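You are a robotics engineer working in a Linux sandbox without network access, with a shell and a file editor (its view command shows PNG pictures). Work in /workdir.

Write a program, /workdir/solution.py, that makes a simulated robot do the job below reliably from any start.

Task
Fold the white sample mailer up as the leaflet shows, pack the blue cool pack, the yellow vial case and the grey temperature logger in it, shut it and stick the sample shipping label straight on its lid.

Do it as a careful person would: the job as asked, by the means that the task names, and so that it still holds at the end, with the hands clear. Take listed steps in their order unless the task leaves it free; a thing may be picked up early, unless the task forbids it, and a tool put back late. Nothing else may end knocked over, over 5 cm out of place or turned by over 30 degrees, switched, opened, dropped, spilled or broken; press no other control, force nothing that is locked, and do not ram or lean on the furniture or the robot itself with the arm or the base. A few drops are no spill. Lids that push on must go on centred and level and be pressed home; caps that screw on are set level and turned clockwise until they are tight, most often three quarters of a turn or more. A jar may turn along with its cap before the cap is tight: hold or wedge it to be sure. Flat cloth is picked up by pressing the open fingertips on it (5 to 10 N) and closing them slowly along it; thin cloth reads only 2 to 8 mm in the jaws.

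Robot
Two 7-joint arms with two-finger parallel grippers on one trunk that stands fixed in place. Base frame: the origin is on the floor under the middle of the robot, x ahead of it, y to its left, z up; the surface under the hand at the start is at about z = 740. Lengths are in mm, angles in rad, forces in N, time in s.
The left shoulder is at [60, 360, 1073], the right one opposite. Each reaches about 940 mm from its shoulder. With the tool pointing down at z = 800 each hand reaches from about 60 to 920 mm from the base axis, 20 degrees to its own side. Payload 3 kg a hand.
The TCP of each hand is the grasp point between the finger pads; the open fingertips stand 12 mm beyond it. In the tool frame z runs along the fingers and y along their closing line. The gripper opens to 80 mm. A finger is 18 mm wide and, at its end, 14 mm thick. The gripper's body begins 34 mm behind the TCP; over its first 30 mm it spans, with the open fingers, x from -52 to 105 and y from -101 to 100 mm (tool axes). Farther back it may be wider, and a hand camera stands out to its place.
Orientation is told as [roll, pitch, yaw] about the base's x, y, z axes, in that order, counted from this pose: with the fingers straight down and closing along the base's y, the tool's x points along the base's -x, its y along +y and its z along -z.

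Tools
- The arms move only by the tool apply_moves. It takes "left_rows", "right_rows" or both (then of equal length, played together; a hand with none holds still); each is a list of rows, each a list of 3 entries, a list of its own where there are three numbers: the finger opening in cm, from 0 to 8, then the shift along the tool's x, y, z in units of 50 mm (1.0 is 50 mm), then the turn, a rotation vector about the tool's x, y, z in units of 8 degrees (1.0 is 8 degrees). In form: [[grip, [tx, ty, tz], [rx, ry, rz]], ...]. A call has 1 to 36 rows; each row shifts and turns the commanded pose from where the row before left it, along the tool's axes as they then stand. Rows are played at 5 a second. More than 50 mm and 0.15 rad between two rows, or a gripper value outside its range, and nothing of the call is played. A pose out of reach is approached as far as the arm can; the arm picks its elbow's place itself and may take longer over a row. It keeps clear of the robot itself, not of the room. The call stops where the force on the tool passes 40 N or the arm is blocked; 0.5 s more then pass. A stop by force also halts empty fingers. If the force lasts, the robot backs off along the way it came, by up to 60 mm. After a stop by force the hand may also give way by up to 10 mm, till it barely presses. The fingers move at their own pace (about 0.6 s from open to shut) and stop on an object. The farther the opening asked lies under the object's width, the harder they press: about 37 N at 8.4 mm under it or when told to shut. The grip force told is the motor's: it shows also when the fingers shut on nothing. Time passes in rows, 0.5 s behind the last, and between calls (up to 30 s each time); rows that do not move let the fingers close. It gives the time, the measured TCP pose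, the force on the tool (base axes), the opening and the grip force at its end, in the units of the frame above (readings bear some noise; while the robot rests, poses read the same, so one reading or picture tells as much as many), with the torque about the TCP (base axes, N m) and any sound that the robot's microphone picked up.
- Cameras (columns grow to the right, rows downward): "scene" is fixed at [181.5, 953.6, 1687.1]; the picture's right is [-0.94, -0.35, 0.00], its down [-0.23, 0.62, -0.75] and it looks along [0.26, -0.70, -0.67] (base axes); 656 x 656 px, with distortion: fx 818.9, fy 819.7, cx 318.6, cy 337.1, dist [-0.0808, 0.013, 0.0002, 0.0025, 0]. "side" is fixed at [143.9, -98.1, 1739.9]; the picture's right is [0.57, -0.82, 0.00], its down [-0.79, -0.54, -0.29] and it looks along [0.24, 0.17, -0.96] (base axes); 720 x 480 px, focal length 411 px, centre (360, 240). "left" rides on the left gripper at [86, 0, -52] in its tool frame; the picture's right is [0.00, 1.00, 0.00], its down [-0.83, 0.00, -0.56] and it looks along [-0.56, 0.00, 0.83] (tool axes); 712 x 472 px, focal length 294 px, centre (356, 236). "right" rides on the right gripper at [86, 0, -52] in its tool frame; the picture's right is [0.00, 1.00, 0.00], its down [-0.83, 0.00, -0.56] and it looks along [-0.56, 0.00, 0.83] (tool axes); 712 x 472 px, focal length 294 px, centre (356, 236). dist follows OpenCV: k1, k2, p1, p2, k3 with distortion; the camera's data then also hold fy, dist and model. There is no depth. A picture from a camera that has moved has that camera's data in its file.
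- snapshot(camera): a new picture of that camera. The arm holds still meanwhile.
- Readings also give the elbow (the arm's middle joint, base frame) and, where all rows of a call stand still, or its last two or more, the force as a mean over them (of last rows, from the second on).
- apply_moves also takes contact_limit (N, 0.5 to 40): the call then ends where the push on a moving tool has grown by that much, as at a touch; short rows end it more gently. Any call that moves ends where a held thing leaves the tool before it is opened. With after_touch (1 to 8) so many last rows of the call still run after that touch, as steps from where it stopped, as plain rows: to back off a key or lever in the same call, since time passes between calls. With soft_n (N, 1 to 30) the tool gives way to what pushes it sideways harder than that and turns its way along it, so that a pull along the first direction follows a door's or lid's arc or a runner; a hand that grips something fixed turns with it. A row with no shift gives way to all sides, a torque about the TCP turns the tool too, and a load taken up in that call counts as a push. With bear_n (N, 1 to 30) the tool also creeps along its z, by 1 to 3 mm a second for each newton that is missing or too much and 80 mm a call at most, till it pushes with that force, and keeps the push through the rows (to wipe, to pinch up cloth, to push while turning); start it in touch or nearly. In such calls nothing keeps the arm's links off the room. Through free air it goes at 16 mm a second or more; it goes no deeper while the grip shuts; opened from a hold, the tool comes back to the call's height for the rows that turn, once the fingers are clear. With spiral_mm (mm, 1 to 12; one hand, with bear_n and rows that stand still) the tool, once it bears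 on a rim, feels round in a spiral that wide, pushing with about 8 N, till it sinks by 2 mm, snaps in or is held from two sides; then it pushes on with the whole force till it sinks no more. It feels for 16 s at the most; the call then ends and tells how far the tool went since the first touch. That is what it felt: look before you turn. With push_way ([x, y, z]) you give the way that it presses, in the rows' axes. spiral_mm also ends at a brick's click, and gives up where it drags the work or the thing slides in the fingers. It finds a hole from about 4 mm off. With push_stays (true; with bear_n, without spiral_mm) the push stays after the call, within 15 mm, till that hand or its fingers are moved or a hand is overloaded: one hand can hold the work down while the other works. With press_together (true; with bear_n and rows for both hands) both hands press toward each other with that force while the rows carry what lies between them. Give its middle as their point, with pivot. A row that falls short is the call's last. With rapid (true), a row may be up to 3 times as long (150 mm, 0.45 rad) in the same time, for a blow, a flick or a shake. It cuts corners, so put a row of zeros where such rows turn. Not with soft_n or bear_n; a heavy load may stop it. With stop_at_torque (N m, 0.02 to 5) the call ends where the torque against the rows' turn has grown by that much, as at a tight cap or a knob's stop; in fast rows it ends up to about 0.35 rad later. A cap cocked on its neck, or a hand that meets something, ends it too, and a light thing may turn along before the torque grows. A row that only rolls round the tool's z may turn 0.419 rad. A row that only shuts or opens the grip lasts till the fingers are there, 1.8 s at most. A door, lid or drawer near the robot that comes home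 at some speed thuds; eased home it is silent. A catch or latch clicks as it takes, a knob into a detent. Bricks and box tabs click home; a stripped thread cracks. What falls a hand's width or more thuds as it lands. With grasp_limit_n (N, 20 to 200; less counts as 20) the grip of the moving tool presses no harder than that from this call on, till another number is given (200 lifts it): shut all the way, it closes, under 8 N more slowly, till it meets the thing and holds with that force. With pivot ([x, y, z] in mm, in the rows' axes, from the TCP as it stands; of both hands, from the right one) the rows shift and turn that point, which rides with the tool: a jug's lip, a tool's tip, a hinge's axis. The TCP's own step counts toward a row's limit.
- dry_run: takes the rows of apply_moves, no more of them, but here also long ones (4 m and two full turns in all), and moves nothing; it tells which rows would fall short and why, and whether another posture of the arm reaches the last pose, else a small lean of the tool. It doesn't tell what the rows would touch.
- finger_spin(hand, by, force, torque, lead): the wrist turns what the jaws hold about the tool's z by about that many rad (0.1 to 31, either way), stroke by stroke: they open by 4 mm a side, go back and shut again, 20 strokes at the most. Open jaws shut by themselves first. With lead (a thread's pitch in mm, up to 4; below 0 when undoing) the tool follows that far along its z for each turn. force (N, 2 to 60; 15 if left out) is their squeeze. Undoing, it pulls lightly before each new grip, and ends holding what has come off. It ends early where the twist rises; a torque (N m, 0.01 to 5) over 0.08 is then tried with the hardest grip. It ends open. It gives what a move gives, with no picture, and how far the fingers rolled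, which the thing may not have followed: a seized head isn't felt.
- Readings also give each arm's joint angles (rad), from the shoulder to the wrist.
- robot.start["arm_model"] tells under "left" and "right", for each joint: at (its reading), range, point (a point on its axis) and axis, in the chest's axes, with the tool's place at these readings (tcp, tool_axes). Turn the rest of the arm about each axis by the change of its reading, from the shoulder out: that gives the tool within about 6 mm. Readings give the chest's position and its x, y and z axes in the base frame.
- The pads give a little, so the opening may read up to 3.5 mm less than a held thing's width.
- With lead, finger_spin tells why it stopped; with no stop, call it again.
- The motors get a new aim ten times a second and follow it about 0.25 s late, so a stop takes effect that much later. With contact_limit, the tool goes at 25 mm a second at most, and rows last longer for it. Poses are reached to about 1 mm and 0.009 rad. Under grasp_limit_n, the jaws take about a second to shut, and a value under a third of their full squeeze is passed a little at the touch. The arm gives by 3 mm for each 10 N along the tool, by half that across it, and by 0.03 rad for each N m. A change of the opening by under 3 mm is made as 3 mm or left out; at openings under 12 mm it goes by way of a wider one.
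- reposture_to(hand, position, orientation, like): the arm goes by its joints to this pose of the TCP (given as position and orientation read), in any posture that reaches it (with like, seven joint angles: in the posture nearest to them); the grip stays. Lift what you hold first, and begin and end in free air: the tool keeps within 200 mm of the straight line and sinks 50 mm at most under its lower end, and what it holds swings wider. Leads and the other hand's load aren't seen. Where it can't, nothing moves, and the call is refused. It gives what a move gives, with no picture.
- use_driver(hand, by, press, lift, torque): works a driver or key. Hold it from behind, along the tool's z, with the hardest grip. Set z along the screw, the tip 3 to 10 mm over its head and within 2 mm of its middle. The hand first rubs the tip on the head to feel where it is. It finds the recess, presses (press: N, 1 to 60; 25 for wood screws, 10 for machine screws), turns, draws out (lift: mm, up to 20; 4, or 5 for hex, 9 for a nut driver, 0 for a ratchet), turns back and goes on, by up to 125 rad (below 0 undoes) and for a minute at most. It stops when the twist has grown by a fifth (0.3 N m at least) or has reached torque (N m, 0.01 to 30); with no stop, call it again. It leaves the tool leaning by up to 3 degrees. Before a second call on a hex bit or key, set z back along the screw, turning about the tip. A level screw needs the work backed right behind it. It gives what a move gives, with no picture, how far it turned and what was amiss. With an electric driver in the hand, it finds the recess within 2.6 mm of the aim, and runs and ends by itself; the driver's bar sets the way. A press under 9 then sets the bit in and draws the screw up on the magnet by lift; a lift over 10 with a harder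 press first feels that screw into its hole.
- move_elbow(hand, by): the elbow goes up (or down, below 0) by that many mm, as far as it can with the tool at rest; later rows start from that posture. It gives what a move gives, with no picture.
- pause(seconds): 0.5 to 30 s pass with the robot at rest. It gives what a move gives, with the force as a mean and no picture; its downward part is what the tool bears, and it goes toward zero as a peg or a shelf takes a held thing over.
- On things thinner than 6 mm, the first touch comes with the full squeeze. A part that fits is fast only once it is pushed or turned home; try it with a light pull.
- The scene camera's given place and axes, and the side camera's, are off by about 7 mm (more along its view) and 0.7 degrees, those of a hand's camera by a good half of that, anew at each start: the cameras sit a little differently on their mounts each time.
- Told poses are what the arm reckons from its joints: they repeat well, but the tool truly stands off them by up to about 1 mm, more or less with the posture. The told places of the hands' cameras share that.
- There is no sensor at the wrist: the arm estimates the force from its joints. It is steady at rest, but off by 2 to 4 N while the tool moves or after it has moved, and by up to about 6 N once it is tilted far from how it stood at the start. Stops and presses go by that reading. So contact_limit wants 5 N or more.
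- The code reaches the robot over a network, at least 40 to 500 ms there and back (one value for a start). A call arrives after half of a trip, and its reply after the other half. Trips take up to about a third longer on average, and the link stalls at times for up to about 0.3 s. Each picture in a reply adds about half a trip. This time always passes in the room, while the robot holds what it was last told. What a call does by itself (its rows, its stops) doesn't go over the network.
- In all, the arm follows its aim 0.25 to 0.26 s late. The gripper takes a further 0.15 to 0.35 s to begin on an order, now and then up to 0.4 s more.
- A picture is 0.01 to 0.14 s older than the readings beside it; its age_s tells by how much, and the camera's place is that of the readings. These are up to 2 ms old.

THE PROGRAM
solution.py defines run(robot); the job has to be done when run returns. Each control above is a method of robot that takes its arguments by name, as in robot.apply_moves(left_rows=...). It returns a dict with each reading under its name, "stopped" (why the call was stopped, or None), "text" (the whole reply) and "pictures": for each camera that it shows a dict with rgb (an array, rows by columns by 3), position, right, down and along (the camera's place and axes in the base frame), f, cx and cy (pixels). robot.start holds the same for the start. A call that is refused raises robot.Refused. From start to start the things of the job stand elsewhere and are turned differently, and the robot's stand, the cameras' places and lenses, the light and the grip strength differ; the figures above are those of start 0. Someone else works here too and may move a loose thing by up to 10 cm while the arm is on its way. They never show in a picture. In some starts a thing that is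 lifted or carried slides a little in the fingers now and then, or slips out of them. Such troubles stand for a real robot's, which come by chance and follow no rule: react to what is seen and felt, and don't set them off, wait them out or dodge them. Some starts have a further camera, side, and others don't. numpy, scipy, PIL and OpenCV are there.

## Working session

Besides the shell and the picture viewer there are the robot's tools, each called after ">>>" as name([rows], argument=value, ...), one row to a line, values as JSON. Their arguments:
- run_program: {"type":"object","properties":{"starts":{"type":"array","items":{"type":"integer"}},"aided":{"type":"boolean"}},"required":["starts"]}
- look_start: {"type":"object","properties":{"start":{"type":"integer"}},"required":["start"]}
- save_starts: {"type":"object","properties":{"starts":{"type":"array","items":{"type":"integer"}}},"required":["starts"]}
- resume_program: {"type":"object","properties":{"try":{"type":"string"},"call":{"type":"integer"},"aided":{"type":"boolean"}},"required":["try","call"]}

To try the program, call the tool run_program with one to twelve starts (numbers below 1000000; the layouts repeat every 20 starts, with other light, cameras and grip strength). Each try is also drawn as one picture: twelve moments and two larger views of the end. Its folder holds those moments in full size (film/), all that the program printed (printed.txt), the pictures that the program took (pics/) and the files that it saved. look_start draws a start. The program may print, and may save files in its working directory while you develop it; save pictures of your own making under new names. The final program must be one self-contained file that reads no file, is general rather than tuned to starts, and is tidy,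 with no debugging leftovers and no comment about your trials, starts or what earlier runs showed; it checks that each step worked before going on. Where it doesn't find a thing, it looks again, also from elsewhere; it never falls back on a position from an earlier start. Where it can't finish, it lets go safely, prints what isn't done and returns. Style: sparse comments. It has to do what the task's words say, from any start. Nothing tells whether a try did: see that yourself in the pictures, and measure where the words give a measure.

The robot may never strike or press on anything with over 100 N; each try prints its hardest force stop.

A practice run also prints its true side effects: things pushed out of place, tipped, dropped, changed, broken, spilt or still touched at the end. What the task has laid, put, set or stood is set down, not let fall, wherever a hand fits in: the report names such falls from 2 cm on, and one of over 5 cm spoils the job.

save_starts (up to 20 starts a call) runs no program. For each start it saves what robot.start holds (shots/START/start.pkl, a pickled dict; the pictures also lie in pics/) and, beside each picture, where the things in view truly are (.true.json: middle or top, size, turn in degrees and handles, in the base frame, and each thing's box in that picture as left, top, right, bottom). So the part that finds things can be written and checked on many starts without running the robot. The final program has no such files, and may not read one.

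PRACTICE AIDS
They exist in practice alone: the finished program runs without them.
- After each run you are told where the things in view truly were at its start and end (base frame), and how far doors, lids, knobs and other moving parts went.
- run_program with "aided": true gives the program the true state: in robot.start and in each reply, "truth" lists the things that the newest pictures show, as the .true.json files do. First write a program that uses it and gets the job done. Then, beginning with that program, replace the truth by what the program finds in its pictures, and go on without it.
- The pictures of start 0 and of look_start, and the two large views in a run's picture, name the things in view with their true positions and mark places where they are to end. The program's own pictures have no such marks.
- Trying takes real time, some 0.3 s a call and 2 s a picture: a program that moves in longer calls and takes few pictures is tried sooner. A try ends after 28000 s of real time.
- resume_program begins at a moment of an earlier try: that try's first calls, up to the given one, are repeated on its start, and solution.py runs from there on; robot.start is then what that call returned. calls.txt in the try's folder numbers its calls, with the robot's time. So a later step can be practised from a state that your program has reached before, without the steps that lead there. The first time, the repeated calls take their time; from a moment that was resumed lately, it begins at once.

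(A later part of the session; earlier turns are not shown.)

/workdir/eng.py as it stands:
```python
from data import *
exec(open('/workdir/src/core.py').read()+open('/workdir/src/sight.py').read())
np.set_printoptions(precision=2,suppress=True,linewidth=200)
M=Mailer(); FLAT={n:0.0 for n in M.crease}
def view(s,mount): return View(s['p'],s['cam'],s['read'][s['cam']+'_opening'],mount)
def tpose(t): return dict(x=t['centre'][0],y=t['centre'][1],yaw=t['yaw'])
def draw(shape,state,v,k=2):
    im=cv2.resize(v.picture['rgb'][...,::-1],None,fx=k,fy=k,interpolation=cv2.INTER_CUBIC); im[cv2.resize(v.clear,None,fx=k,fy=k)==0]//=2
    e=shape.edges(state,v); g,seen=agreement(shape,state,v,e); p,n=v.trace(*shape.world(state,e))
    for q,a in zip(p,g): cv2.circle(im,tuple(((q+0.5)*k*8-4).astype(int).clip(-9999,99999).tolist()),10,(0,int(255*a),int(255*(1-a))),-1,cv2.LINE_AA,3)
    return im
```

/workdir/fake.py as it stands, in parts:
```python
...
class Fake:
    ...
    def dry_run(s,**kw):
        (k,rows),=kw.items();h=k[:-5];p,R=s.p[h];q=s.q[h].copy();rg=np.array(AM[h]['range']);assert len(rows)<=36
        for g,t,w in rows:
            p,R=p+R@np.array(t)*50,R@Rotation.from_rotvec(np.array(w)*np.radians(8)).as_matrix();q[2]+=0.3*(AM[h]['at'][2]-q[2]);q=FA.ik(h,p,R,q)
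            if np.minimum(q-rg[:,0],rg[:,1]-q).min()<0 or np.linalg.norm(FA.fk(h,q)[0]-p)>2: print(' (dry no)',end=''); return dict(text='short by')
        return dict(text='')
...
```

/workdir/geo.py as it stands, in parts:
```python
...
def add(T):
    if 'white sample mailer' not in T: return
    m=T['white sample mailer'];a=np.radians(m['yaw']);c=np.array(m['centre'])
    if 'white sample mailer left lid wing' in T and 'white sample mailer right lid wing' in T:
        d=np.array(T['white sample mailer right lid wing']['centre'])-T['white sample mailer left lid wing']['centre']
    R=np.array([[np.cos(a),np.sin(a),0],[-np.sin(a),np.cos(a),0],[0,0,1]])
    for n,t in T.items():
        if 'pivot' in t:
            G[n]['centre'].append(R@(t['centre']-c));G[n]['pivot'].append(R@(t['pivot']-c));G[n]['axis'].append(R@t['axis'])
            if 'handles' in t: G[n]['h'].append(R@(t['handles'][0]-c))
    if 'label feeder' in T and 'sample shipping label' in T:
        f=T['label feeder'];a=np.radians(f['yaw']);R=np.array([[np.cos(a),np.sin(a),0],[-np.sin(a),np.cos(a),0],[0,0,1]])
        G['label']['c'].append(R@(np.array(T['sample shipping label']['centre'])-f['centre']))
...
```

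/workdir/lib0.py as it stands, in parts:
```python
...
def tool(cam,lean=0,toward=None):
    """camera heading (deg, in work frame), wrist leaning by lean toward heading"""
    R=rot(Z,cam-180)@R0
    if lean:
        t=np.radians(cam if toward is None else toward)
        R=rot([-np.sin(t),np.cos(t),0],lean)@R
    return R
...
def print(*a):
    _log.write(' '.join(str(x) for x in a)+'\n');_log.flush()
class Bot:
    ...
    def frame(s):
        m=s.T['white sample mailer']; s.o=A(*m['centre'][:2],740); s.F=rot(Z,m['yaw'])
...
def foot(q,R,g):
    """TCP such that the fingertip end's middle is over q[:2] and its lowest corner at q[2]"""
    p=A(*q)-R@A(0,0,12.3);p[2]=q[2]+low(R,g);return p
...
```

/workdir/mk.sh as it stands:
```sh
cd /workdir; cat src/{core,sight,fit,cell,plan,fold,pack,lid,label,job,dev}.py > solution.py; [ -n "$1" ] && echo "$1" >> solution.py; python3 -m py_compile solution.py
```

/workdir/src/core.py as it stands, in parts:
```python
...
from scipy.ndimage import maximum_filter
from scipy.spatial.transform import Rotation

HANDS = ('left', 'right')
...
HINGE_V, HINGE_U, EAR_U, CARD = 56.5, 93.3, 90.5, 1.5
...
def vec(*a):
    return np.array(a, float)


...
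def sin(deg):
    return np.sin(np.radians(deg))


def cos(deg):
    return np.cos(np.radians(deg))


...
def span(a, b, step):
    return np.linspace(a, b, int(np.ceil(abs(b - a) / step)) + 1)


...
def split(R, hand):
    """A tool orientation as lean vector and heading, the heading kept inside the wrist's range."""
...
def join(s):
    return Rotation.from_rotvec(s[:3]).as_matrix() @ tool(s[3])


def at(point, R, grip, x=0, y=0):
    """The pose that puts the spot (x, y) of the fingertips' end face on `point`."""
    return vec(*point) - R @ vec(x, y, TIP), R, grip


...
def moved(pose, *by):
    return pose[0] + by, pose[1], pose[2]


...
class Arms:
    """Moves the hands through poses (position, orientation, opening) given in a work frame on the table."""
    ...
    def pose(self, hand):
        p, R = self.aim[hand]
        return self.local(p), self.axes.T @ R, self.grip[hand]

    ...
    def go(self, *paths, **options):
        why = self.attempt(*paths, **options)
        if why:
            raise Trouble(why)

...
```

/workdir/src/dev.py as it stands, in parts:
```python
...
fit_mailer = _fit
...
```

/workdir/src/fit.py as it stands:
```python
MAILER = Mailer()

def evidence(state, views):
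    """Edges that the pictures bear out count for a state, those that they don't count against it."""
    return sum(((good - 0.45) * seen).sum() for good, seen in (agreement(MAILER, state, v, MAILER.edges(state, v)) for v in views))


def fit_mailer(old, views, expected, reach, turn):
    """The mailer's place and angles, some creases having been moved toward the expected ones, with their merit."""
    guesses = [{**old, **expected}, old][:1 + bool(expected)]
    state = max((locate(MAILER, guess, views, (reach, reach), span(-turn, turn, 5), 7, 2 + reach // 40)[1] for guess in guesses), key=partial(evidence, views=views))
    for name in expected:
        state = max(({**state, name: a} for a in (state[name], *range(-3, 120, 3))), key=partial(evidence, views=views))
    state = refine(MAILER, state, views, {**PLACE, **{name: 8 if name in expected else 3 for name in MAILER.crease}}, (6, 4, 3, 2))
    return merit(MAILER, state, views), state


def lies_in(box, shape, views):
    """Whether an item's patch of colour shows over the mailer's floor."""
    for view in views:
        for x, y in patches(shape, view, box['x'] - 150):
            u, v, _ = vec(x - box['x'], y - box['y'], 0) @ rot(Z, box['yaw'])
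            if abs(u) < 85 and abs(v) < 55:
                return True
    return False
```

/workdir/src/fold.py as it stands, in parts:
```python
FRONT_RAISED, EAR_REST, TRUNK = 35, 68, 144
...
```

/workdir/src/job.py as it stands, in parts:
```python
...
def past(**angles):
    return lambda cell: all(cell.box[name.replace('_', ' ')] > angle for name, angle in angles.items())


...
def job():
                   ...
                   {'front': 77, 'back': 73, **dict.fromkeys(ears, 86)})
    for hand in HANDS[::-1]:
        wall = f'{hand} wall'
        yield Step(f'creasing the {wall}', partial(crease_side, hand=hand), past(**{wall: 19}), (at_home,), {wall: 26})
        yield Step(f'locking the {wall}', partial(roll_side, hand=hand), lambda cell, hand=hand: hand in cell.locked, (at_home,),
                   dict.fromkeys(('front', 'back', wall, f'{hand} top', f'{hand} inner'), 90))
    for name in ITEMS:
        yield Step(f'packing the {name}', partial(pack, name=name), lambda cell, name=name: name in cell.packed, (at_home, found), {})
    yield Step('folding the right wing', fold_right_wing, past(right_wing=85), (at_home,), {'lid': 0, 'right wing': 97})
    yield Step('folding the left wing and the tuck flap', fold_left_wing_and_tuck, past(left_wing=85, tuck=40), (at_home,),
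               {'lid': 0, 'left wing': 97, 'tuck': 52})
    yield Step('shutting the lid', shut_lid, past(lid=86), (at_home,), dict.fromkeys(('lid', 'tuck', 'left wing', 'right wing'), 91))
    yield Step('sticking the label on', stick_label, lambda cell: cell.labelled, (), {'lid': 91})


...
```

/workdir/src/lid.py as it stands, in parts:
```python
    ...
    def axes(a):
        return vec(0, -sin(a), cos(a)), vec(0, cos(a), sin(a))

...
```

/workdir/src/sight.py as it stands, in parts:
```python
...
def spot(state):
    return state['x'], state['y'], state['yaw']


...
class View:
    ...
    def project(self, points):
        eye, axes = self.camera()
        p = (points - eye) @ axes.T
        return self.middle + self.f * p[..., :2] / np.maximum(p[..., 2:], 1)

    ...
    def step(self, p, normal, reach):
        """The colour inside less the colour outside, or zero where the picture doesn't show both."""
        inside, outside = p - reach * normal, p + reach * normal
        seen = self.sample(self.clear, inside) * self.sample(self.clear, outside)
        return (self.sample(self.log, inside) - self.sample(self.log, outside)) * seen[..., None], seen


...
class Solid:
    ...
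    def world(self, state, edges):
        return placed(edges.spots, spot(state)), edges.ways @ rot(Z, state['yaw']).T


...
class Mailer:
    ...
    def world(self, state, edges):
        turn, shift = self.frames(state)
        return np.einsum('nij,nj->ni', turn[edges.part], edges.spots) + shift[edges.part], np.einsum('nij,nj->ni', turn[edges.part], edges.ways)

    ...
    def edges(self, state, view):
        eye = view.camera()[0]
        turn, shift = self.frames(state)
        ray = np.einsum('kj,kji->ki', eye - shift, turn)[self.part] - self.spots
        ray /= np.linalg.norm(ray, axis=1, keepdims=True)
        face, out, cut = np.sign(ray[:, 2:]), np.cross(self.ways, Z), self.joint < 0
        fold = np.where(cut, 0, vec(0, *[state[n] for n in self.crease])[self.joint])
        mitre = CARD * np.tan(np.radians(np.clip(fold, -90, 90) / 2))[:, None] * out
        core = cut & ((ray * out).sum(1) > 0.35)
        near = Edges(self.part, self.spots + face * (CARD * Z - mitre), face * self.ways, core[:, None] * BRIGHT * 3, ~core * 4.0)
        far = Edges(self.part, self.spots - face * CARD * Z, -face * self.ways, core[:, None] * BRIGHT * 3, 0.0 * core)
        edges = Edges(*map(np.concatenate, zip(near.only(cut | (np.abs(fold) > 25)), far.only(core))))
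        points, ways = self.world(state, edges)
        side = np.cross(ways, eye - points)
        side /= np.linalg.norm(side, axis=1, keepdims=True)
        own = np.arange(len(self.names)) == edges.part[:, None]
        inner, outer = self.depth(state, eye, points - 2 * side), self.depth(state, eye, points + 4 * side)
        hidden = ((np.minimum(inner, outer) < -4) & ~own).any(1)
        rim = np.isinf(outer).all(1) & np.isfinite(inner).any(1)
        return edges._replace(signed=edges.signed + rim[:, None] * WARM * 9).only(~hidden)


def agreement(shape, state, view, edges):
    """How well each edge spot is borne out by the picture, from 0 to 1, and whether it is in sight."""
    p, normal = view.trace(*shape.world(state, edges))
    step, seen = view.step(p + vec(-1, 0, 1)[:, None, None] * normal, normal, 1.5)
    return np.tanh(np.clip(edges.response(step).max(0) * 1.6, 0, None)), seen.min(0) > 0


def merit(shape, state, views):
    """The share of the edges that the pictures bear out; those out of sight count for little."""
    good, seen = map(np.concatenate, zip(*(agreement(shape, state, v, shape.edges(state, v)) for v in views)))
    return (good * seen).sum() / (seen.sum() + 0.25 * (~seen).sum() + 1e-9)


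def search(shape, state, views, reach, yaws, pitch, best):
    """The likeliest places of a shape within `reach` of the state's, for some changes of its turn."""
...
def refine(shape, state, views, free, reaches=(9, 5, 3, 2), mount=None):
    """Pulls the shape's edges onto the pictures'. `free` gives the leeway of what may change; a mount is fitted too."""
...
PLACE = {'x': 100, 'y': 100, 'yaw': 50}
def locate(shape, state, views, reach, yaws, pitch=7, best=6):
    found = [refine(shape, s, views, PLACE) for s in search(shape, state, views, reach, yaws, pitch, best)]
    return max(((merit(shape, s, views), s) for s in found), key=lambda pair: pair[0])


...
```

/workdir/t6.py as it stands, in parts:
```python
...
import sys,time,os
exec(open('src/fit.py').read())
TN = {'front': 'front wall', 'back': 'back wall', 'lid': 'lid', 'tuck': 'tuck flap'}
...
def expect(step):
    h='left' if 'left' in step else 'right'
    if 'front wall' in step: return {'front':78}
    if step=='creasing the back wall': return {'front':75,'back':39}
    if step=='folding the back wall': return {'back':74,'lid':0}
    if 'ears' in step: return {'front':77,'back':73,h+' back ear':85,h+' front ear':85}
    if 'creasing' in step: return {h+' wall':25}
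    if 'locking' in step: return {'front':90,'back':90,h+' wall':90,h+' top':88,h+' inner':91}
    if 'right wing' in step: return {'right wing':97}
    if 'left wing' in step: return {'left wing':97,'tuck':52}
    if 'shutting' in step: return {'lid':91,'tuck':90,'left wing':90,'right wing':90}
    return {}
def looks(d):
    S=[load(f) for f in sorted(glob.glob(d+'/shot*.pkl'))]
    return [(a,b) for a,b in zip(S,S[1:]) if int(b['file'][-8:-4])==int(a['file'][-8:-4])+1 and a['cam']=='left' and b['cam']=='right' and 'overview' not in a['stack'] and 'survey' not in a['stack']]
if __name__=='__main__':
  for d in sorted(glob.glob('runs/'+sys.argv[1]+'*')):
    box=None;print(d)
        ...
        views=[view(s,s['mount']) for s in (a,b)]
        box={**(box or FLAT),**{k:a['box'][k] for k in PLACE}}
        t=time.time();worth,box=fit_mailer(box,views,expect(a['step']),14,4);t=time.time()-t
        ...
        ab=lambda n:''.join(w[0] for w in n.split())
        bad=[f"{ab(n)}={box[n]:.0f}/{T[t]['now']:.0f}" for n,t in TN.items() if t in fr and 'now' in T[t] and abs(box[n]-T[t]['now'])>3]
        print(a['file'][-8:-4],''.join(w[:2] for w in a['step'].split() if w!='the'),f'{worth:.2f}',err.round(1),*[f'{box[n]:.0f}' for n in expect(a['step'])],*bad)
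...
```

View /workdir/v/a.png

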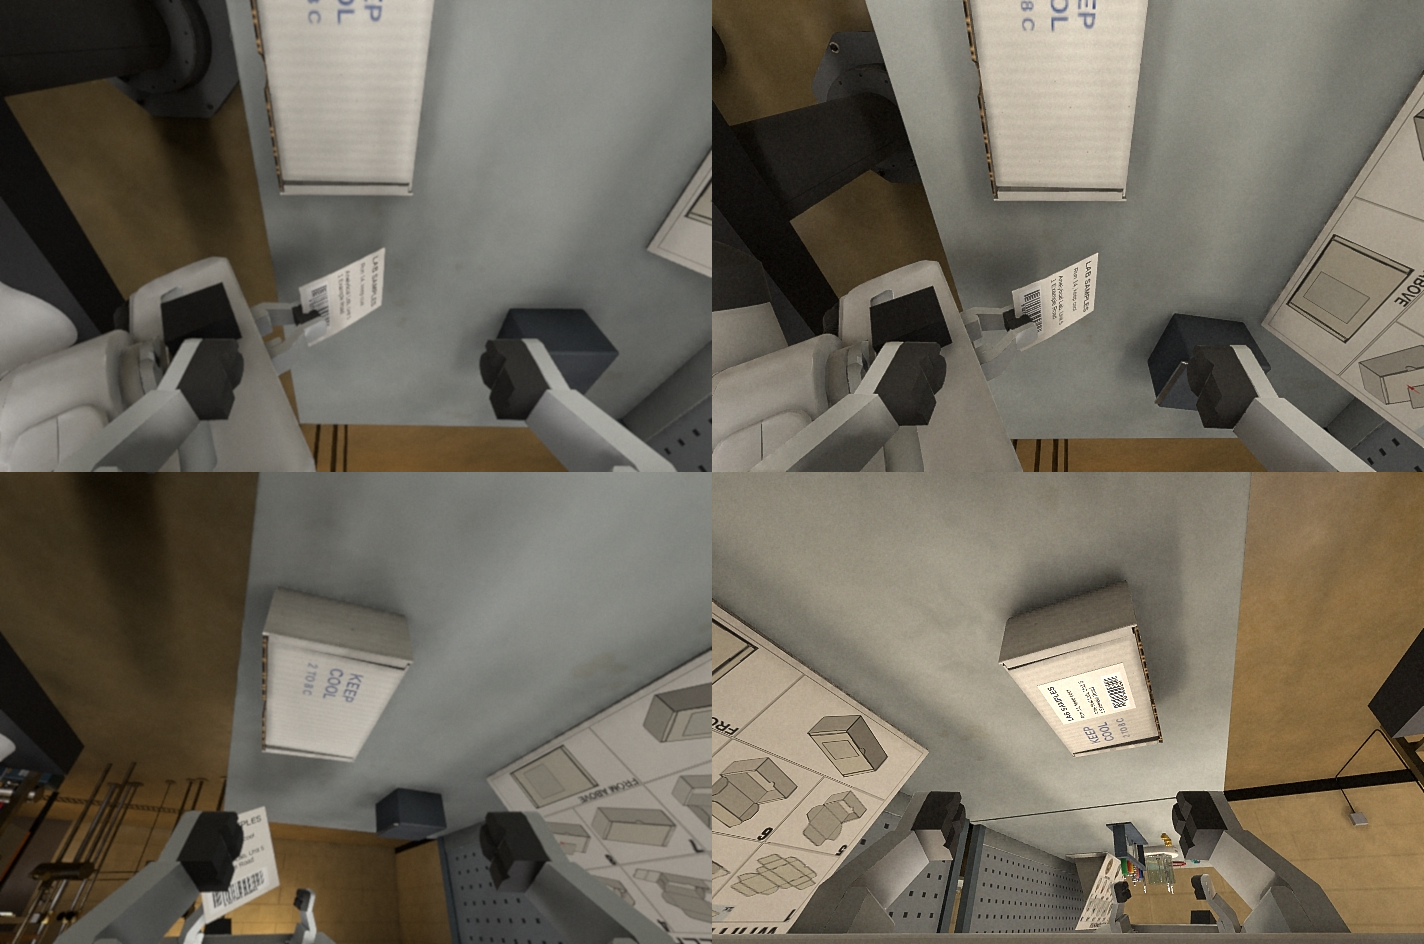

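```bash
cd /workdir; cat > t8.py <<'E'
from t6 import *
def pair(run,k):
    for a,b in looks('runs/'+run):
        if int(b['file'][-8:-4])==k: return a,b,[view(s,s['mount']) for s in (a,b)]
if __name__=='__main__':
    for run in ('061_start4','061_start11','061_start1'):
        print(run,[(int(b['file'][-8:-4]),''.join(w[:2] for w in a['step'].split() if w!='the')) for a,b in looks('runs/'+run)][4:])
E
python3 t8.py; grep -n -B1 -A3 "fit reach 14 worth 0.46" runs/061_start4/log.txt | cut -c1-150
```

```text
061_start4 [(104, 'crbawa'), (118, 'fobawa'), (131, 'foleea'), (137, 'foleea'), (158, 'foleea'), (179, 'foriea'), (193, 'crriwa'), (230, 'loriwa'), (244, 'crlewa'), (270, 'lolewa'), (288, 'pacopa'), (306, 'pavica'), (324, 'palo'), (344, 'foriwi'), (367, 'folewiantufl'), (394, 'shli'), (440, 'stlaon')]
061_start11 [(89, 'crbawa'), (103, 'fobawa'), (116, 'foleea'), (137, 'foleea'), (158, 'foriea'), (172, 'crriwa'), (197, 'loriwa'), (211, 'crlewa'), (238, 'lolewa'), (251, 'pacopa'), (272, 'pacopa'), (290, 'pavica'), (308, 'palo'), (328, 'foriwi'), (348, 'foriwi'), (368, 'foriwi'), (388, 'foriwi')]
061_start1 [(78, 'crbawa'), (92, 'fobawa'), (113, 'foleea'), (134, 'foriea'), (148, 'crriwa'), (174, 'loriwa'), (189, 'crlewa'), (202, 'lolewa'), (229, 'lolewa'), (247, 'pacopa'), (265, 'pavica'), (283, 'palo'), (303, 'foriwi'), (323, 'foriwi'), (343, 'foriwi'), (366, 'folewiantufl'), (394, 'shli'), (429, 'stlaon'), (435, 'stlaon')]
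110-[129 t=298 both_sides:682] l[-138.5  -21.   212.8] e[0.5 0.4 1.2] F[-1  2  0] g80 r[139.  -21.5 213.2] e[ 0.  -0.1  1.6] F[1 0 1] g80 | box [1.  1
111:  fit reach 14 worth 0.46 [548.3 184.9 -94.5]
112-[132 t=304 overview:641] l[-387.     0.   313.5] e[1.3 0.  1.3] F[1 0 1] g80 r[389.4  -1.7 312.6] e[ 1.1 -1.7  0.4] F[ 0  1 -1] g80 | box [-179.  
113-  fit reach 154 worth 0.74 [554.2 179.3 -90.5]
114-[135 t=319 both_sides:682] l[-137.9  -21.3  212. ] e[1.1 0.1 0.4] F[-1  2  1] g80 r[140.8 -19.7 213.2] e[1.9 1.7 1.6] F[ 0  0 -1] g80 | box [0.3 0
```

```bash
cd /workdir; cat > t9.py <<'E'
from t8 import *
ims=[]
a,b,V=pair('061_start4',131);box=a['box'];print({k:round(v,1) for k,v in box.items() if abs(v)>3})
print(merit(M,box,V),[(vec(*spot(s)),round(merit(M,refine(M,s,V,PLACE),V),2)) for s in search(M,box,V,(14,14),span(-4,4,5),7,5)])
a,b,V=pair('061_start11',328);box=a['box'];w,s=fit_mailer(box,V,{'lid':0},14,4)
print([(x,round(evidence({**s,'right wing':x},V))) for x in range(0,120,6)])
ims.append(np.hstack([draw(M,{**s,'right wing':94},v,1) for v in V]))
for run in ('061_start4','061_start1'):
    a,b,V=pair(run,394);box=a['box'];T=b['truth'];s={**box,**tpose(T['white sample mailer']),'lid':91,'tuck':88,'left wing':97,'right wing':94}
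    print(run,merit(M,s,V),{k:round(v) for k,v in s.items()})
    for n in ('lid','tuck'): print(n,[(x,round(evidence({**s,n:x},V))) for x in range(60,110,4)])
ims.append(np.hstack([draw(M,s,v,2)[100:572,356:1068] for v in V]))
cv2.imwrite('v/a.png',np.vstack(ims))
E
python3 t9.py
```

```text
{'x': np.float64(553.9), 'y': 180, 'yaw': -90, 'front': np.float64(77.0), 'back': np.float64(77.1)}
0.6883009294329975 [(array([546.89, 187.  , -94.  ]), np.float64(0.44))]
[(0, 247), (6, 250), (12, 249), (18, 249), (24, 253), (30, 260), (36, 286), (42, 270), (48, 268), (54, 268), (60, 269), (66, 270), (72, 272), (78, 275), (84, 277), (90, 285), (96, 280), (102, 272), (108, 265), (114, 263)]
061_start4 0.7723085084595985 {'x': 552, 'y': 169, 'yaw': -91, 'front': 91, 'back': 90, 'lid': 91, 'tuck': 88, 'right front ear': 88, 'right back ear': 85, 'right wall': 91, 'right top': 90, 'right inner': 95, 'right wing': 94, 'left front ear': 87, 'left back ear': 85, 'left wall': 87, 'left top': 97, 'left inner': 92, 'left wing': 97}
lid [(60, 39), (64, 41), (68, 48), (72, 73), (76, 100), (80, 139), (84, 184), (88, 206), (92, 243), (96, 244), (100, 244), (104, 239), (108, 229)]
tuck [(60, 234), (64, 236), (68, 239), (72, 240), (76, 242), (80, 258), (84, 253), (88, 250), (92, 239), (96, 237), (100, 237), (104, 238), (108, 237)]
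061_start1 0.7312120761729781 {'x': 546, 'y': -10, 'yaw': -89, 'front': 91, 'back': 89, 'lid': 91, 'tuck': 88, 'right front ear': 86, 'right back ear': 85, 'right wall': 92, 'right top': 91, 'right inner': 87, 'right wing': 94, 'left front ear': 87, 'left back ear': 87, 'left wall': 86, 'left top': 99, 'left inner': 90, 'left wing': 97}
lid [(60, -3), (64, -7), (68, -10), (72, -2), (76, 27), (80, 61), (84, 117), (88, 144), (92, 224), (96, 210), (100, 212), (104, 208), (108, 188)]
tuck [(60, 170), (64, 172), (68, 173), (72, 174), (76, 178), (80, 186), (84, 197), (88, 214), (92, 203), (96, 202), (100, 201), (104, 201), (108, 200)]
```

View /workdir/v/a.png

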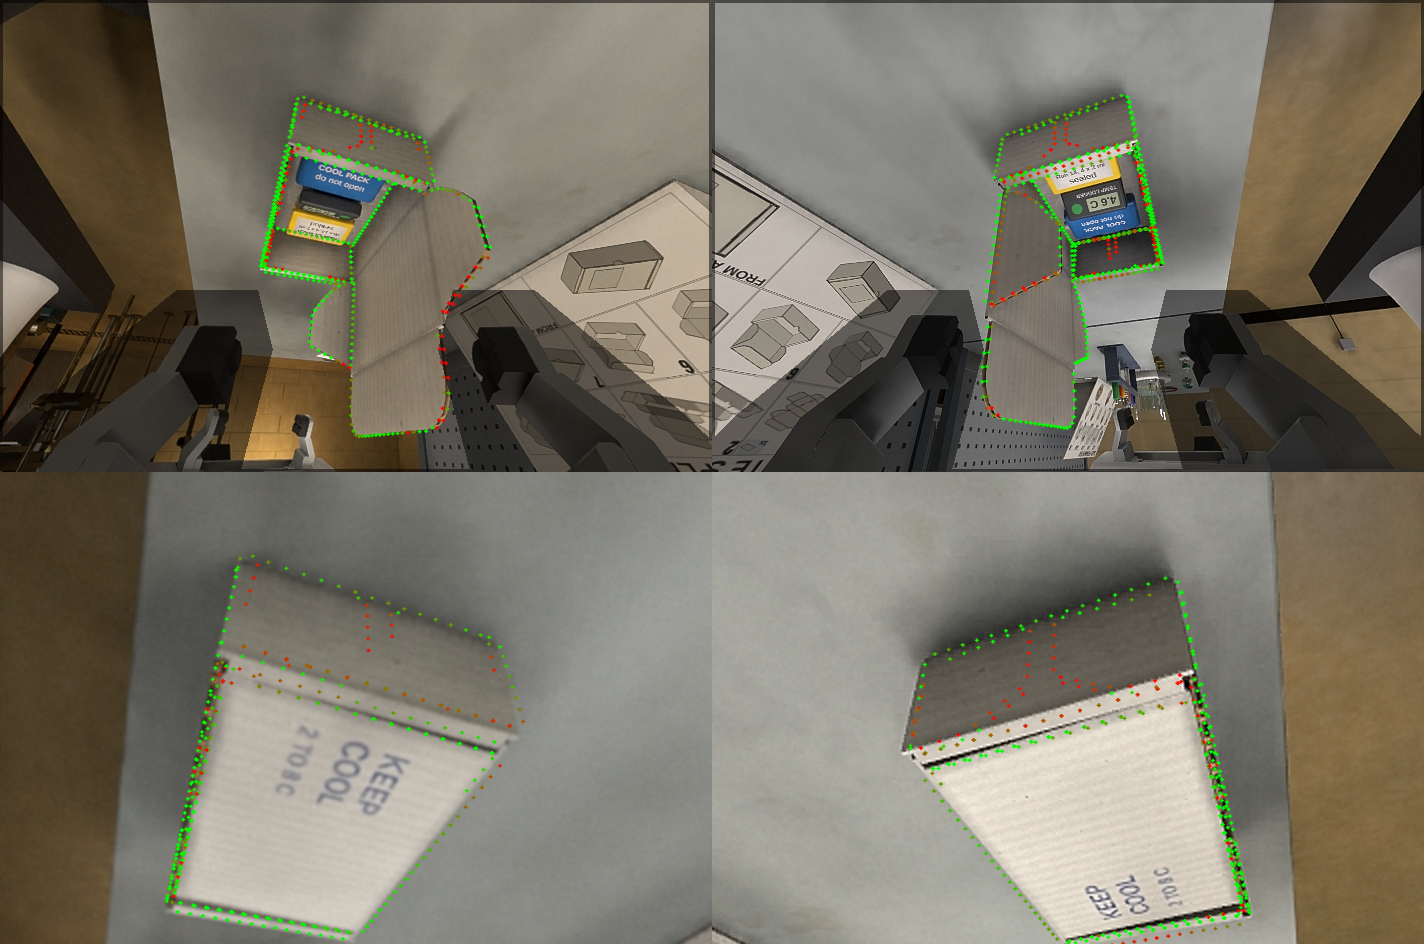

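```bash
cd /workdir; python3 - <<'E'
def sub(f,a,b):
    s=open('src/'+f).read(); assert s.count(a)==1,(f,a,s.count(a)); open('src/'+f,'w').write(s.replace(a,b))
sub('sight.py',"""        hidden = ((np.minimum(inner, outer) < -4) & ~own).any(1)
""","""        walled = [k for k, name in enumerate(self.names) if 'ear' in name and state[name.split()[0] + ' inner'] > 60]
        hidden = ((np.minimum(inner, outer) < -4) & ~own).any(1) | np.isin(edges.part, walled)
""")
sub('sight.py',"""    found = [refine(shape, s, views, PLACE) for s in search(shape, state, views, reach, yaws, pitch, best)]
""","""    found = [refine(shape, s, views, PLACE) for s in [state] + search(shape, state, views, reach, yaws, pitch, best)]
""")
s=open('src/fit.py').read()
a,b=s.index("def evidence"),s.index("def lies_in")
s=s[:a]+'''def evidence(state, views):
    """Edges that the pictures bear out count for a state, the others against it; crowded spots share their vote."""
    total = 0
    for view in views:
        edges = MAILER.edges(state, view)
        good, seen = agreement(MAILER, state, view, edges)
        p = view.project(MAILER.world(state, edges)[0])
        crowd = np.clip(1.5 - cdist(p, p) / 5, 0, 1).sum(1)
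        total += ((good - 0.45) * seen / crowd).sum()
    return total


def fit_mailer(old, views, expected, reach, turn):
    """The mailer's place and angles, some creases having been moved toward the expected ones, with their merit."""
    guesses = [{**old, **expected}, old][:1 + bool(expected)]
    found = [locate(MAILER, guess, views, (reach, reach), span(-turn, turn, 4), 7 if reach > 30 else 4, 2 + reach // 40)[1] for guess in guesses]
    state = max(found, key=partial(evidence, views=views))
    for name, angle in expected.items():
        best = max((state[name], angle, *range(-3, 120, 3)), key=lambda a: evidence({**state, name: a}, views) + 3 * (a == angle))
        state = {**state, name: best}
    state = refine(MAILER, state, views, {**PLACE, **{name: 6 if name in expected else 2 for name in MAILER.crease}}, (5, 3, 2, 2))
    return merit(MAILER, state, views), state


'''+s[b:]
open('src/fit.py','w').write(s)
sub('core.py',"from scipy.spatial.transform import Rotation\n","from scipy.spatial.distance import cdist\nfrom scipy.spatial.transform import Rotation\n")
s=open('t6.py').read()
s=s.replace("box={**(box or FLAT),**{k:a['box'][k] for k in PLACE}}","box={**(box or a['box']),**{k:a['box'][k] for k in PLACE}}").replace("abs(box[n]-T[t]['now'])>3]","abs(box[n]-T[t]['now'])>4 and not(n[-3:] in('top','ner'))]").replace("'lid':91,'tuck':90,'left wing':90,'right wing':90","'lid':91,'tuck':88").replace("{'front':90,'back':90,h+' wall':90,h+' top':88,h+' inner':91}","{'front':90,'back':90,h+' wall':90,h+' top':90,h+' inner':90}").replace("glob.glob('runs/'+sys.argv[1]+'*')","glob.glob('runs/'+sys.argv[1])")
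open('t6.py','w').write(s)
E
(python3 t6.py 061_start4; ) > v/o1 & (python3 t6.py 061_start11) > v/o2; wait; python3 t6.py 061_start1 | tail -9 > v/o3; cat v/o1 v/o2 v/o3| sed 's/  */ /g'
```

```text
runs/061_start4
0058 fofrwa 0.95 [-0.7 0.3 0.1] 0
0061 fofrwa 0.63 [-1. 2.4 -0.1] -2
0070 fofrwa 0.93 [-0.7 0.2 0.2] 0
0083 fofrwa 0.87 [-0.5 0.3 -0.1] 77
0103 crbawa 0.82 [-0.4 -0.4 0.1] 77 38
0117 fobawa 0.79 [-1.1 -0.2 -0.5] 77 2
0130 foleea 0.80 [-0.9 -0. -0.5] 77 75 -2 1
0136 foleea 0.80 [-1. 0.2 -0.4] 77 75 -1 1
0157 foleea 0.81 [-0.9 -0.6 0.4] 77 72 85 86
0178 foriea 0.82 [-0. -0.8 -0.4] 77 72 87 90
0192 crriwa 0.82 [-0.3 0.3 0.3] 27
0229 loriwa 0.78 [-1.1 -0.3 0. ] 94 90 90 89 89
0243 crlewa 0.78 [0. 0.2 0.1] 22
0269 lolewa 0.79 [-1. 0.2 -0.3] 91 89 89 91 88
0287 pacopa 0.78 [-0.6 0.3 -0.2]
0305 pavica 0.77 [-0.7 0.5 -0.2]
0323 palo 0.77 [-0.9 0.8 -0.2]
0343 foriwi 0.76 [-1. 0.5 0.1] 96
0366 folewiantufl 0.73 [-0.3 0.3 -0.3] 97 50
0393 shli 0.82 [-1.4 0.4 -0.5] 91 88
0439 stlaon 0.82 [-1.1 0.5 -0.4]
runs/061_start11
0043 fofrwa 0.92 [-0.8 0.5 0.5] -1
0046 fofrwa 0.62 [-1.2 -1.1 0.8] -3
0055 fofrwa 0.91 [-0.7 0.7 0.5] -1
0068 fofrwa 0.88 [0.3 0.9 0.1] 77
0088 crbawa 0.79 [-0.6 0.5 -0.1] 78 38
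0102 fobawa 0.82 [-0.4 0.3 0.2] 78 1
0115 foleea 0.81 [-0.2 0.2 -0. ] 78 76 -2 1
0136 foleea 0.83 [-0.4 0.1 0.1] 78 72 88 86
0157 foriea 0.82 [-1. 0.2 0.6] 78 73 87 88
0171 crriwa 0.82 [-0.7 0.7 0.5] 29
0196 loriwa 0.75 [-0.1 0.9 0.4] 89 89 89 90 88 lfe=86/81
0210 crlewa 0.79 [-0.6 0.9 0.1] 28
0237 lolewa 0.78 [-0.3 -0.2 0.3] 91 90 89 90 88
0250 pacopa 0.79 [-0.2 0.1 0.3]
0271 pacopa 0.78 [-0.1 0.2 0.2]
0289 pavica 0.79 [-0.5 -0.2 0.3]
0307 palo 0.80 [-0.2 -0.4 0.2]
0327 foriwi 0.81 [-0.8 0.3 0.2] 95
0347 foriwi 0.80 [-0.7 0.8 0.2] 97
0367 foriwi 0.78 [-0.8 1. 0.2] 97
0387 foriwi 0.79 [-0.2 0.2 0.5] 98
0264 pavica 0.79 [ 0.4 -1.8 0.4]
0282 palo 0.78 [ 0.7 -1.7 0.4]
0302 foriwi 0.75 [ 0.5 -1.7 0.8] 27 rw=27/94
0322 foriwi 0.74 [ 0.6 -1.9 -0.2] 96
0342 foriwi 0.75 [ 0.3 -1.3 -0.2] 95
0365 folewiantufl 0.75 [ 0. -1.4 0.1] 96 48 t=48/53 lw=96/101
0393 shli 0.83 [-0.1 -0.9 0.4] 90 88 lw=96/101
0428 stlaon 0.65 [ 0.7 -1.2 0.3] lw=96/101
0434 stlaon 0.83 [ 0.5 -0.9 -0.1] lw=96/101
```

```bash
cd /workdir; cat > t9.py <<'E'
from t8 import *
a,b,V=pair('061_start1',303);box=a['box'];w,s=fit_mailer(box,V,{'lid':0},14,4);print({k:round(v) for k,v in s.items()})
for v in V: print([(x,round(evidence({**s,'right wing':x},[v]))) for x in range(0,120,6)])
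cv2.imwrite('v/a.png',np.hstack([draw(M,{**s,'right wing':94},v,2)[250:900,400:1060] for v in V]))
E
python3 t9.py
```

```text
{'x': 543, 'y': -7, 'yaw': -89, 'front': 91, 'back': 89, 'lid': 3, 'tuck': 0, 'right front ear': 86, 'right back ear': 85, 'right wall': 91, 'right top': 90, 'right inner': 87, 'right wing': 1, 'left front ear': 87, 'left back ear': 87, 'left wall': 87, 'left top': 98, 'left inner': 90, 'left wing': 1}
[(0, 29), (6, 29), (12, 28), (18, 27), (24, 27), (30, 28), (36, 28), (42, 27), (48, 27), (54, 27), (60, 28), (66, 28), (72, 28), (78, 29), (84, 30), (90, 29), (96, 29), (102, 26), (108, 26), (114, 26)]
[(0, 47), (6, 47), (12, 47), (18, 47), (24, 46), (30, 53), (36, 52), (42, 52), (48, 46), (54, 46), (60, 45), (66, 44), (72, 44), (78, 44), (84, 46), (90, 50), (96, 56), (102, 55), (108, 55), (114, 54)]
```

View /workdir/v/a.png

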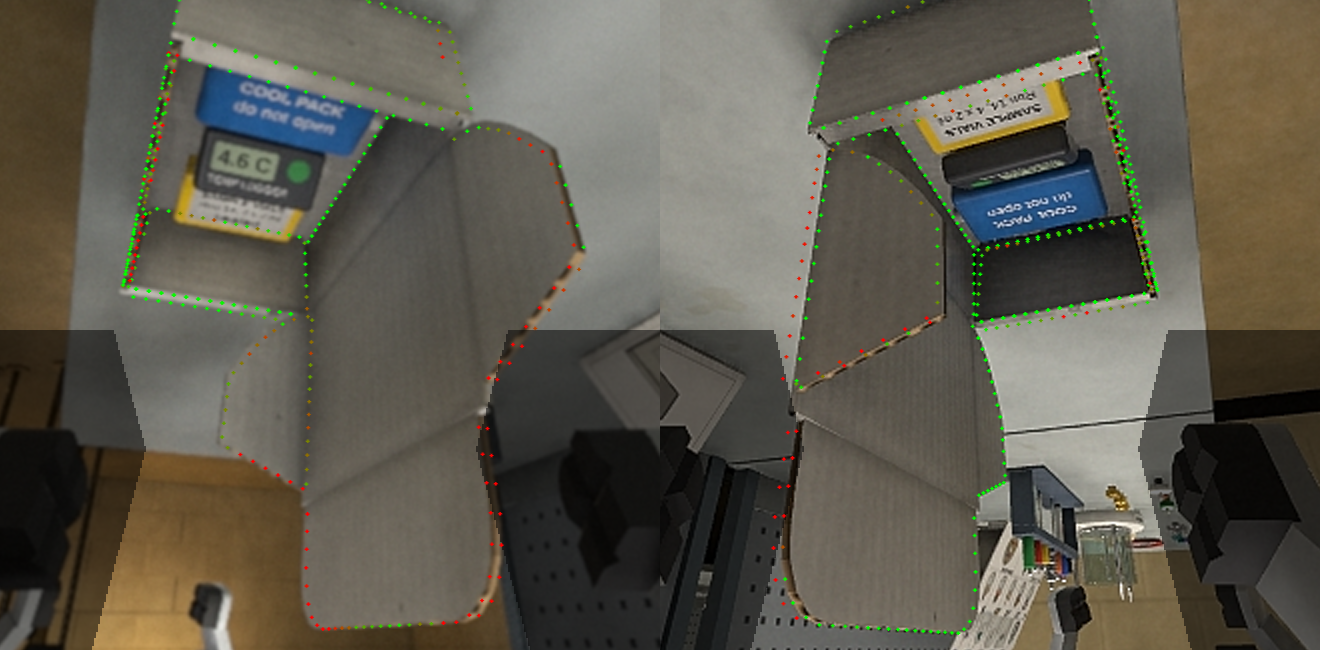

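```bash
cd /workdir; python3 - <<'E'
def sub(f,a,b):
    s=open('src/'+f).read(); assert s.count(a)==1,(f,a,s.count(a)); open('src/'+f,'w').write(s.replace(a,b))
sub('sight.py',"def agreement(shape, state, view, edges):","def agreement(shape, state, view, edges, slack=1):")
sub('sight.py',"view.step(p + vec(-1, 0, 1)[:, None, None] * normal, normal, 1.5)","view.step(p + span(-slack, slack, 1)[:, None, None] * normal, normal, 1.5)")
sub('fit.py',"agreement(MAILER, state, view, edges)\n","agreement(MAILER, state, view, edges, 3)\n")
sub('fit.py',"((good - 0.45) * seen / crowd)","((good - 0.55) * seen / crowd)")
sub('fit.py',"+ 3 * (a == angle)","+ 4 * (a == angle)")
sub('fit.py',"*range(-3, 120, 3)","*range(0, 120, 4)")
sub('job.py',"dict.fromkeys(('lid', 'tuck', 'left wing', 'right wing'), 91)","{'lid': 91, 'tuck': 88}")
sub('job.py',"past(lid=86)","past(lid=86, tuck=74)")
E
f() { awk '{ if ($0 ~ /=|runs/ ) print }'; }; (python3 t6.py 061_start4; python3 t6.py 058_start0; python3 t6.py 058_start3 ) > v/o1 & (python3 t6.py 061_start11;python3 t6.py 061_start1; python3 t6.py 058_start11) > v/o2; wait; cat v/o1 v/o2 | sed 's/  */ /g;s/\[.*\]//' | grep -v "fofrwa 0.[69]\|pa" | cut -d' ' -f2- | tr '\n' ';'
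```

```text
runs/061_start4;fofrwa 0.87  77;crbawa 0.82  77 38;fobawa 0.79  78 1;foleea 0.80  77 75 -2 1;foleea 0.80  77 75 -1 1;foleea 0.81  77 72 85 86;foriea 0.82  77 72 86 88;crriwa 0.82  27;loriwa 0.76  90 90 90 89 89;crlewa 0.78  22;lolewa 0.79  91 89 89 91 88;foriwi 0.75  96;folewiantufl 0.73  97 50;shli 0.82  91 88;stlaon 0.83 ;runs/058_start0;fofrwa 0.71  -1;fofrwa 0.89  79;crbawa 0.81  79 40;fobawa 0.82  79 1;foleea 0.25  12 111 -1 -0 f=12/79 b=111/77;foleea 0.83  78 77 72 0;foleea 0.83  78 75 72 86;foriea 0.82  78 73 87 88;crriwa 0.82  24;loriwa 0.83  92 88 91 90 88;crlewa 0.84  16;crlewa 0.80  25;crlewa 0.79  30;crlewa 0.80  31;runs/058_start3;fofrwa 0.87  3;fofrwa 0.87  2;fofrwa 0.83  64;fofrwa 0.83  69;crbawa 0.80  69 -1;crbawa 0.76  70 39;fobawa 0.75  78 1;foleea 0.46  69 116 -0 -1 b=116/77;foleea 0.78  69 72 88 86;foriea 0.78  69 72 88 87;crriwa 0.77  26;loriwa 0.76  90 89 90 89 89;crlewa 0.77  26;crlewa 0.76  29;crlewa 0.76  30;crlewa 0.77  30;runs/061_start11;fofrwa 0.88  77;crbawa 0.79  78 38;fobawa 0.82  78 1;foleea 0.81  78 77 -2 1;foleea 0.83  78 72 88 86;foriea 0.82  78 73 87 87;crriwa 0.82  29;loriwa 0.75  89 89 89 90 88 lfe=86/81;crlewa 0.79  27;lolewa 0.78  91 89 89 90 88;foriwi 0.81  95;foriwi 0.80  97;foriwi 0.78  97;foriwi 0.79  98;runs/061_start1;fofrwa 0.58  -1;fofrwa 0.83  71;crbawa 0.78  71 37;fobawa 0.79  78 1;foleea 0.80  69 73 87 87;foriea 0.79  68 73 86 87;crriwa 0.78  29;loriwa 0.75  88 89 89 89 88;crlewa 0.76  26;lolewa 0.75  90 89 24 1 1;lolewa 0.78  90 89 89 90 89;foriwi 0.76  98;foriwi 0.74  96;foriwi 0.75  96;folewiantufl 0.74  96 51 lw=96/101;shli 0.83  92 88 lw=96/101;stlaon 0.63  lw=96/101;stlaon 0.80  lw=96/101;runs/058_start11;fofrwa 0.88  78;crbawa 0.78  79 39;fobawa 0.81  78 1;foleea 0.19  12 117 31 8 f=12/78 lfe=8/-0;foleea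 0.82  78 73 87 86;foriea 0.82  79 73 86 87;crriwa 0.82  30;loriwa 0.81  66 78 25 4 -0;loriwa 0.77  88 89 89 89 88;crlewa 0.78  1;crlewa 0.81  28;crlewa 0.80  30;crlewa 0.80  31;crlewa 0.80  31;
```

```bash
cd /workdir; cat > probe3.py <<'E'
def run(robot):
    c=Arms(robot)
    def dry(paths):
        rows={}
        for h,path in paths.items():
            (p,R),r=c.aim[h],[]
            for q,Q,g in path:
                q,Q=c.origin+c.axes@q,c.axes@Q
                r.append([g/10,list(R.T@(q-p)/50),list(Rotation.from_matrix(R.T@Q).as_rotvec()/np.radians(8))]);p,R=q,Q
            rows[h+'_rows']=r
        t=robot.dry_run(**rows)['text']
        m=re.findall(r'row (\d+): ([^;]*); short by ([\d.]+)',t)
        return ' '.join(f'{ANG[min(int(a)-3,len(ANG)-1)] if int(a)>2 else -1}:{b.split()[-2][:3]}{float(d):.0f}' for a,b,d in m[:2]) or 'ok'
    ANG=(0,15,30,45,55,65,75,90)
    for x,y in ((345,40),(394,40),(494,110),(544,0)):
        c.frame(x,y,-90)
        c.go({'right': at((200,-60,170),tool(90),0),'left':at((-170,30,170),tool(90),80)})
        for ul,ur,ll in ((-25,44,22),(-35,54,22),(-25,44,27)):
            def pushing(a):
                rim = vec(ur, -HINGE_V - 57 * cos(a) - CARD * sin(a), CARD + 57 * sin(a) - CARD * cos(a))
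                lean = min(np.interp(a, (75, 139), (42, 46)), np.degrees(np.arcsin(min(1, (c.origin[0] + rim[1] - TRUNK) / 222))))
                slope, depth = max(a, 90 - lean), np.interp(a, (90, 139), (22, 14))
                return at(rim + depth * vec(0, cos(slope), -sin(slope)), tool(90, lean, -90), 0, x=9)
            o=[]
            for v0 in (-40,-30,-20,-10):
                L=foot((ul,v0,3),tool(90,ll,90),80)
                o.append(f'{v0}: '+dry({'right':[moved(pushing(0),100,0,70),pushing(0)]+[pushing(a) for a in ANG],'left':[c.pose('left'),c.pose('left')]+[L]*len(ANG)}))
            _print(x,ul,ur,ll,' | '.join(o))
E
bash mk.sh "$(cat probe3.py)"
```

```text
(no output)
```

>>> run_program(starts=[7], aided=true)

```text
start 7: the program ran to its end; ended at 12 s after 52 calls; force stops 0; side effects: none; picture: runs/062_start7/film.png
truly, at the start (base frame, mm): white sample mailer middle [423.0, -65.0, 741.0], turned -65.0 degrees; blue cool pack middle [331.0, 261.0, 748.0], turned 144.0 degrees; white sample mailer inside top [427.0, -63.0, 743.0], turned -65.0 degrees; yellow vial case middle [623.0, 226.0, 749.0], turned -119.0 degrees; grey temperature logger middle [459.0, -360.0, 748.0], turned 134.0 degrees; sample shipping label middle [585.0, -297.0, 815.0], turned -121.0 degrees; label feeder middle [622.0, -319.0, 777.0], turned -121.0 degrees; white sample mailer right inner wall middle [503.0, -233.0, 741.0], turned to 0.0 degrees (shut 90.0, open 0.0); white sample mailer right wall top middle [490.0, -205.0, 741.0], turned to 0.0 degrees (shut 90.0, open 0.0); white sample mailer right outer wall middle [476.0, -176.0, 741.0], turned to -0.0 degrees (shut 90.0, open 0.0); white sample mailer right back ear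 middle [549.0, -132.0, 741.0], turned to 0.0 degrees (shut 90.0, open 0.0); white sample mailer right front ear middle [397.0, -205.0, 741.0], turned to -0.0 degrees (shut 90.0, open 0.0); white sample mailer right lid wing middle [622.0, -85.0, 741.0], turned to 0.0 degrees (shut 90.0, open 0.0); white sample mailer left lid wing middle [533.0, 101.0, 741.0], turned to 0.0 degrees (shut 90.0, open 0.0); mailer leaflet middle [794.0, -6.0, 873.0], turned -91.0 degrees; white sample mailer tuck flap middle [649.0, 42.0, 741.0], turned to -0.0 degrees (shut 90.0, open 0.0)
truly, at the end (base frame, mm): white sample mailer middle [423.0, -65.0, 741.0], turned -65.0 degrees; blue cool pack middle [331.0, 261.0, 748.0], turned 144.0 degrees; white sample mailer inside top [427.0, -63.0, 743.0], turned -65.0 degrees; yellow vial case middle [623.0, 226.0, 749.0], turned -119.0 degrees; grey temperature logger middle [459.0, -360.0, 748.0], turned 134.0 degrees; sample shipping label middle [585.0, -297.0, 815.0], turned -121.0 degrees; white sample mailer right wall top middle [490.0, -205.0, 741.0], turned to 0.0 degrees (shut 90.0, open 0.0); white sample mailer right outer wall middle [476.0, -176.0, 741.0], turned to -0.0 degrees (shut 90.0, open 0.0); white sample mailer right inner wall middle [503.0, -233.0, 741.0], turned to 0.0 degrees (shut 90.0, open 0.0); white sample mailer left lid wing middle [533.0, 101.0, 741.0], turned to 0.0 degrees (shut 90.0, open 0.0); white sample mailer right front ear middle [397.0, -205.0, 741.0], turned to -0.0 degrees (shut 90.0, open 0.0); white sample mailer right back ear middle [549.0, -132.0, 741.0], turned to 0.0 degrees (shut 90.0, open 0.0); white sample mailer tuck flap middle [649.0, 42.0, 741.0], turned to -0.0 degrees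 (shut 90.0, open 0.0); label feeder middle [622.0, -319.0, 777.0], turned -121.0 degrees; white sample mailer left back ear middle [450.0, 75.0, 741.0], turned to 0.0 degrees (shut 90.0, open 0.0); white sample mailer lid middle [576.0, 8.0, 741.0], turned to -0.0 degrees (shut 90.0, open 0.0)
truly, parts that move: white sample mailer right inner wall turns from 90 (shut) to 0 (open) degrees: 0 at the start, 0 to 0 on the way, 0 at the end; white sample mailer right wall top turns from 90 (shut) to 0 (open) degrees: 0 at the start, 0 to 0 on the way, 0 at the end; white sample mailer right outer wall turns from 90 (shut) to 0 (open) degrees: -0 at the start, -0 to -0 on the way, -0 at the end; white sample mailer right back ear turns from 90 (shut) to 0 (open) degrees: 0 at the start, 0 to 0 on the way, 0 at the end; white sample mailer right front ear turns from 90 (shut) to 0 (open) degrees: -0 at the start, -0 to -0 on the way, -0 at the end; white sample mailer right lid wing turns from 90 (shut) to 0 (open) degrees: 0 at the start, 0 to 0 on the way, 0 at the end; white sample mailer left lid wing turns from 90 (shut) to 0 (open) degrees: 0 at the start, 0 to 0 on the way, 0 at the end; white sample mailer tuck flap turns from 90 (shut) to 0 (open) degrees: -0 at the start, -0 to -0 on the way, -0 at the end
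345 -25 44 22 -40: ok | -30: ok | -20: ok | -10: ok
345 -35 54 22 -40: ok | -30: ok | -20: ok | -10: ok
345 -25 44 27 -40: ok | -30: ok | -20: ok | -10: ok
394 -25 44 22 -40: ok | -30: ok | -20: ok | -10: ok
394 -35 54 22 -40: ok | -30: ok | -20: ok | -10: ok
394 -25 44 27 -40: ok | -30: ok | -20: ok | -10: ok
494 -25 44 22 -40: ok | -30: ok | -20: ok | -10: ok
494 -35 54 22 -40: ok | -30: ok | -20: ok | -10: ok
494 -25 44 27 -40: ok | -30: ok | -20: ok | -10: ok
544 -25 44 22 -40: ok | -30: ok | -20: ok | -10: ok
544 -35 54 22 -40: ok | -30: ok | -20: ok | -10: ok
544 -25 44 27 -40: ok | -30: ok | -20: ok | -10: ok
```

```bash
cd /workdir; cat probe2.py | head -30; grep -h -m2 "dry " runs/05*/log.txt runs/061*/log.txt | head -3; head -c 600 runs/062_start7/calls.txt | tail -c 300
```

```text
def dry(real,h,path):
    (p,R),rows=real.aim[h],[]; st=real.steps({h:path},700,110)[h]
    for q,Q,_ in st[:36]: rows.append([8.0,list(R.T@(q-p)/50),list(Rotation.from_matrix(R.T@Q).as_rotvec()/np.radians(8))]); p,R=q,Q
    t=real.robot.dry_run(**{h+'_rows':rows})['text']
    m=re.findall(r'row (\d+): ([^;(]*)[^\n]*?short by ([\d.]+) mm(?: and ([\d.]+))?',t)
    return 'ok' if not m else ' '.join(f"{a}/{len(st)}@{real.local(st[int(a)-1][0]).round()} {w[-22:]} {float(d):.0f}/{r}" for a,w,d,r in m)+' '+' '.join(t.split())[:40]
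def run(robot):
    real=Arms(robot)
    for x,y in ((343,40),(343,130),(393,0),(393,110)):
        for h in HANDS:
            s=SIDE[h]; real.frame(425,y,-90); real.attempt({OTHER[h]:at((-s*400,60,330),sided(OTHER[h],0),80)}); real.attempt({h:at((s*135,-20,200),sided(h,-20,20,-20),80)})
            real.frame(x,y,-90)
            for hd in (-90,90):
                fx=9*np.sign(hd)
                def under(v,z): return at((s*44,v,z),tool(hd,15,-90),0,x=fx)
                def pushing(a):
                    lean = np.interp(a, (45, 120), (24, 42))
                    slope, depth = max(a, 90 - lean), np.interp(a, (90, 139), (22, 13))
                    rim = vec(s*44, -HINGE_V - 57 * cos(a) - CARD * sin(a), CARD + 57 * sin(a) - CARD * cos(a))
                    return at(rim + depth * vec(0, cos(slope), -sin(slope)), tool(hd, lean, -90), 0, x=fx)
                print(x,y,h,hd,dry(real,h,[at((s*200,-20,170),tool(hd),0),under(-100,60),under(-121,10),under(-113,-28)]+[pushing(a) for a in (0,20,45,75,105,139)]))
_run
19 7.2 s dry_run
20 7.2 s dry_run
21 7.3 s dry_run
22 7.3 s dry_run
23 7.4 s dry_run
24 7.5 s dry_run
25 7.5 s dry_run
26 7.6 s dry_run
27 8.9 s apply_moves
28 9.0 s dry_run
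29 9.1 s dry_run
30 9.1 s dry_run
31 9.2 s dry_run
32 9.2 s dry_run
33 9.3 s dry_run
34 9.3 s dry_run
35 9.4 s dry_run
36
```

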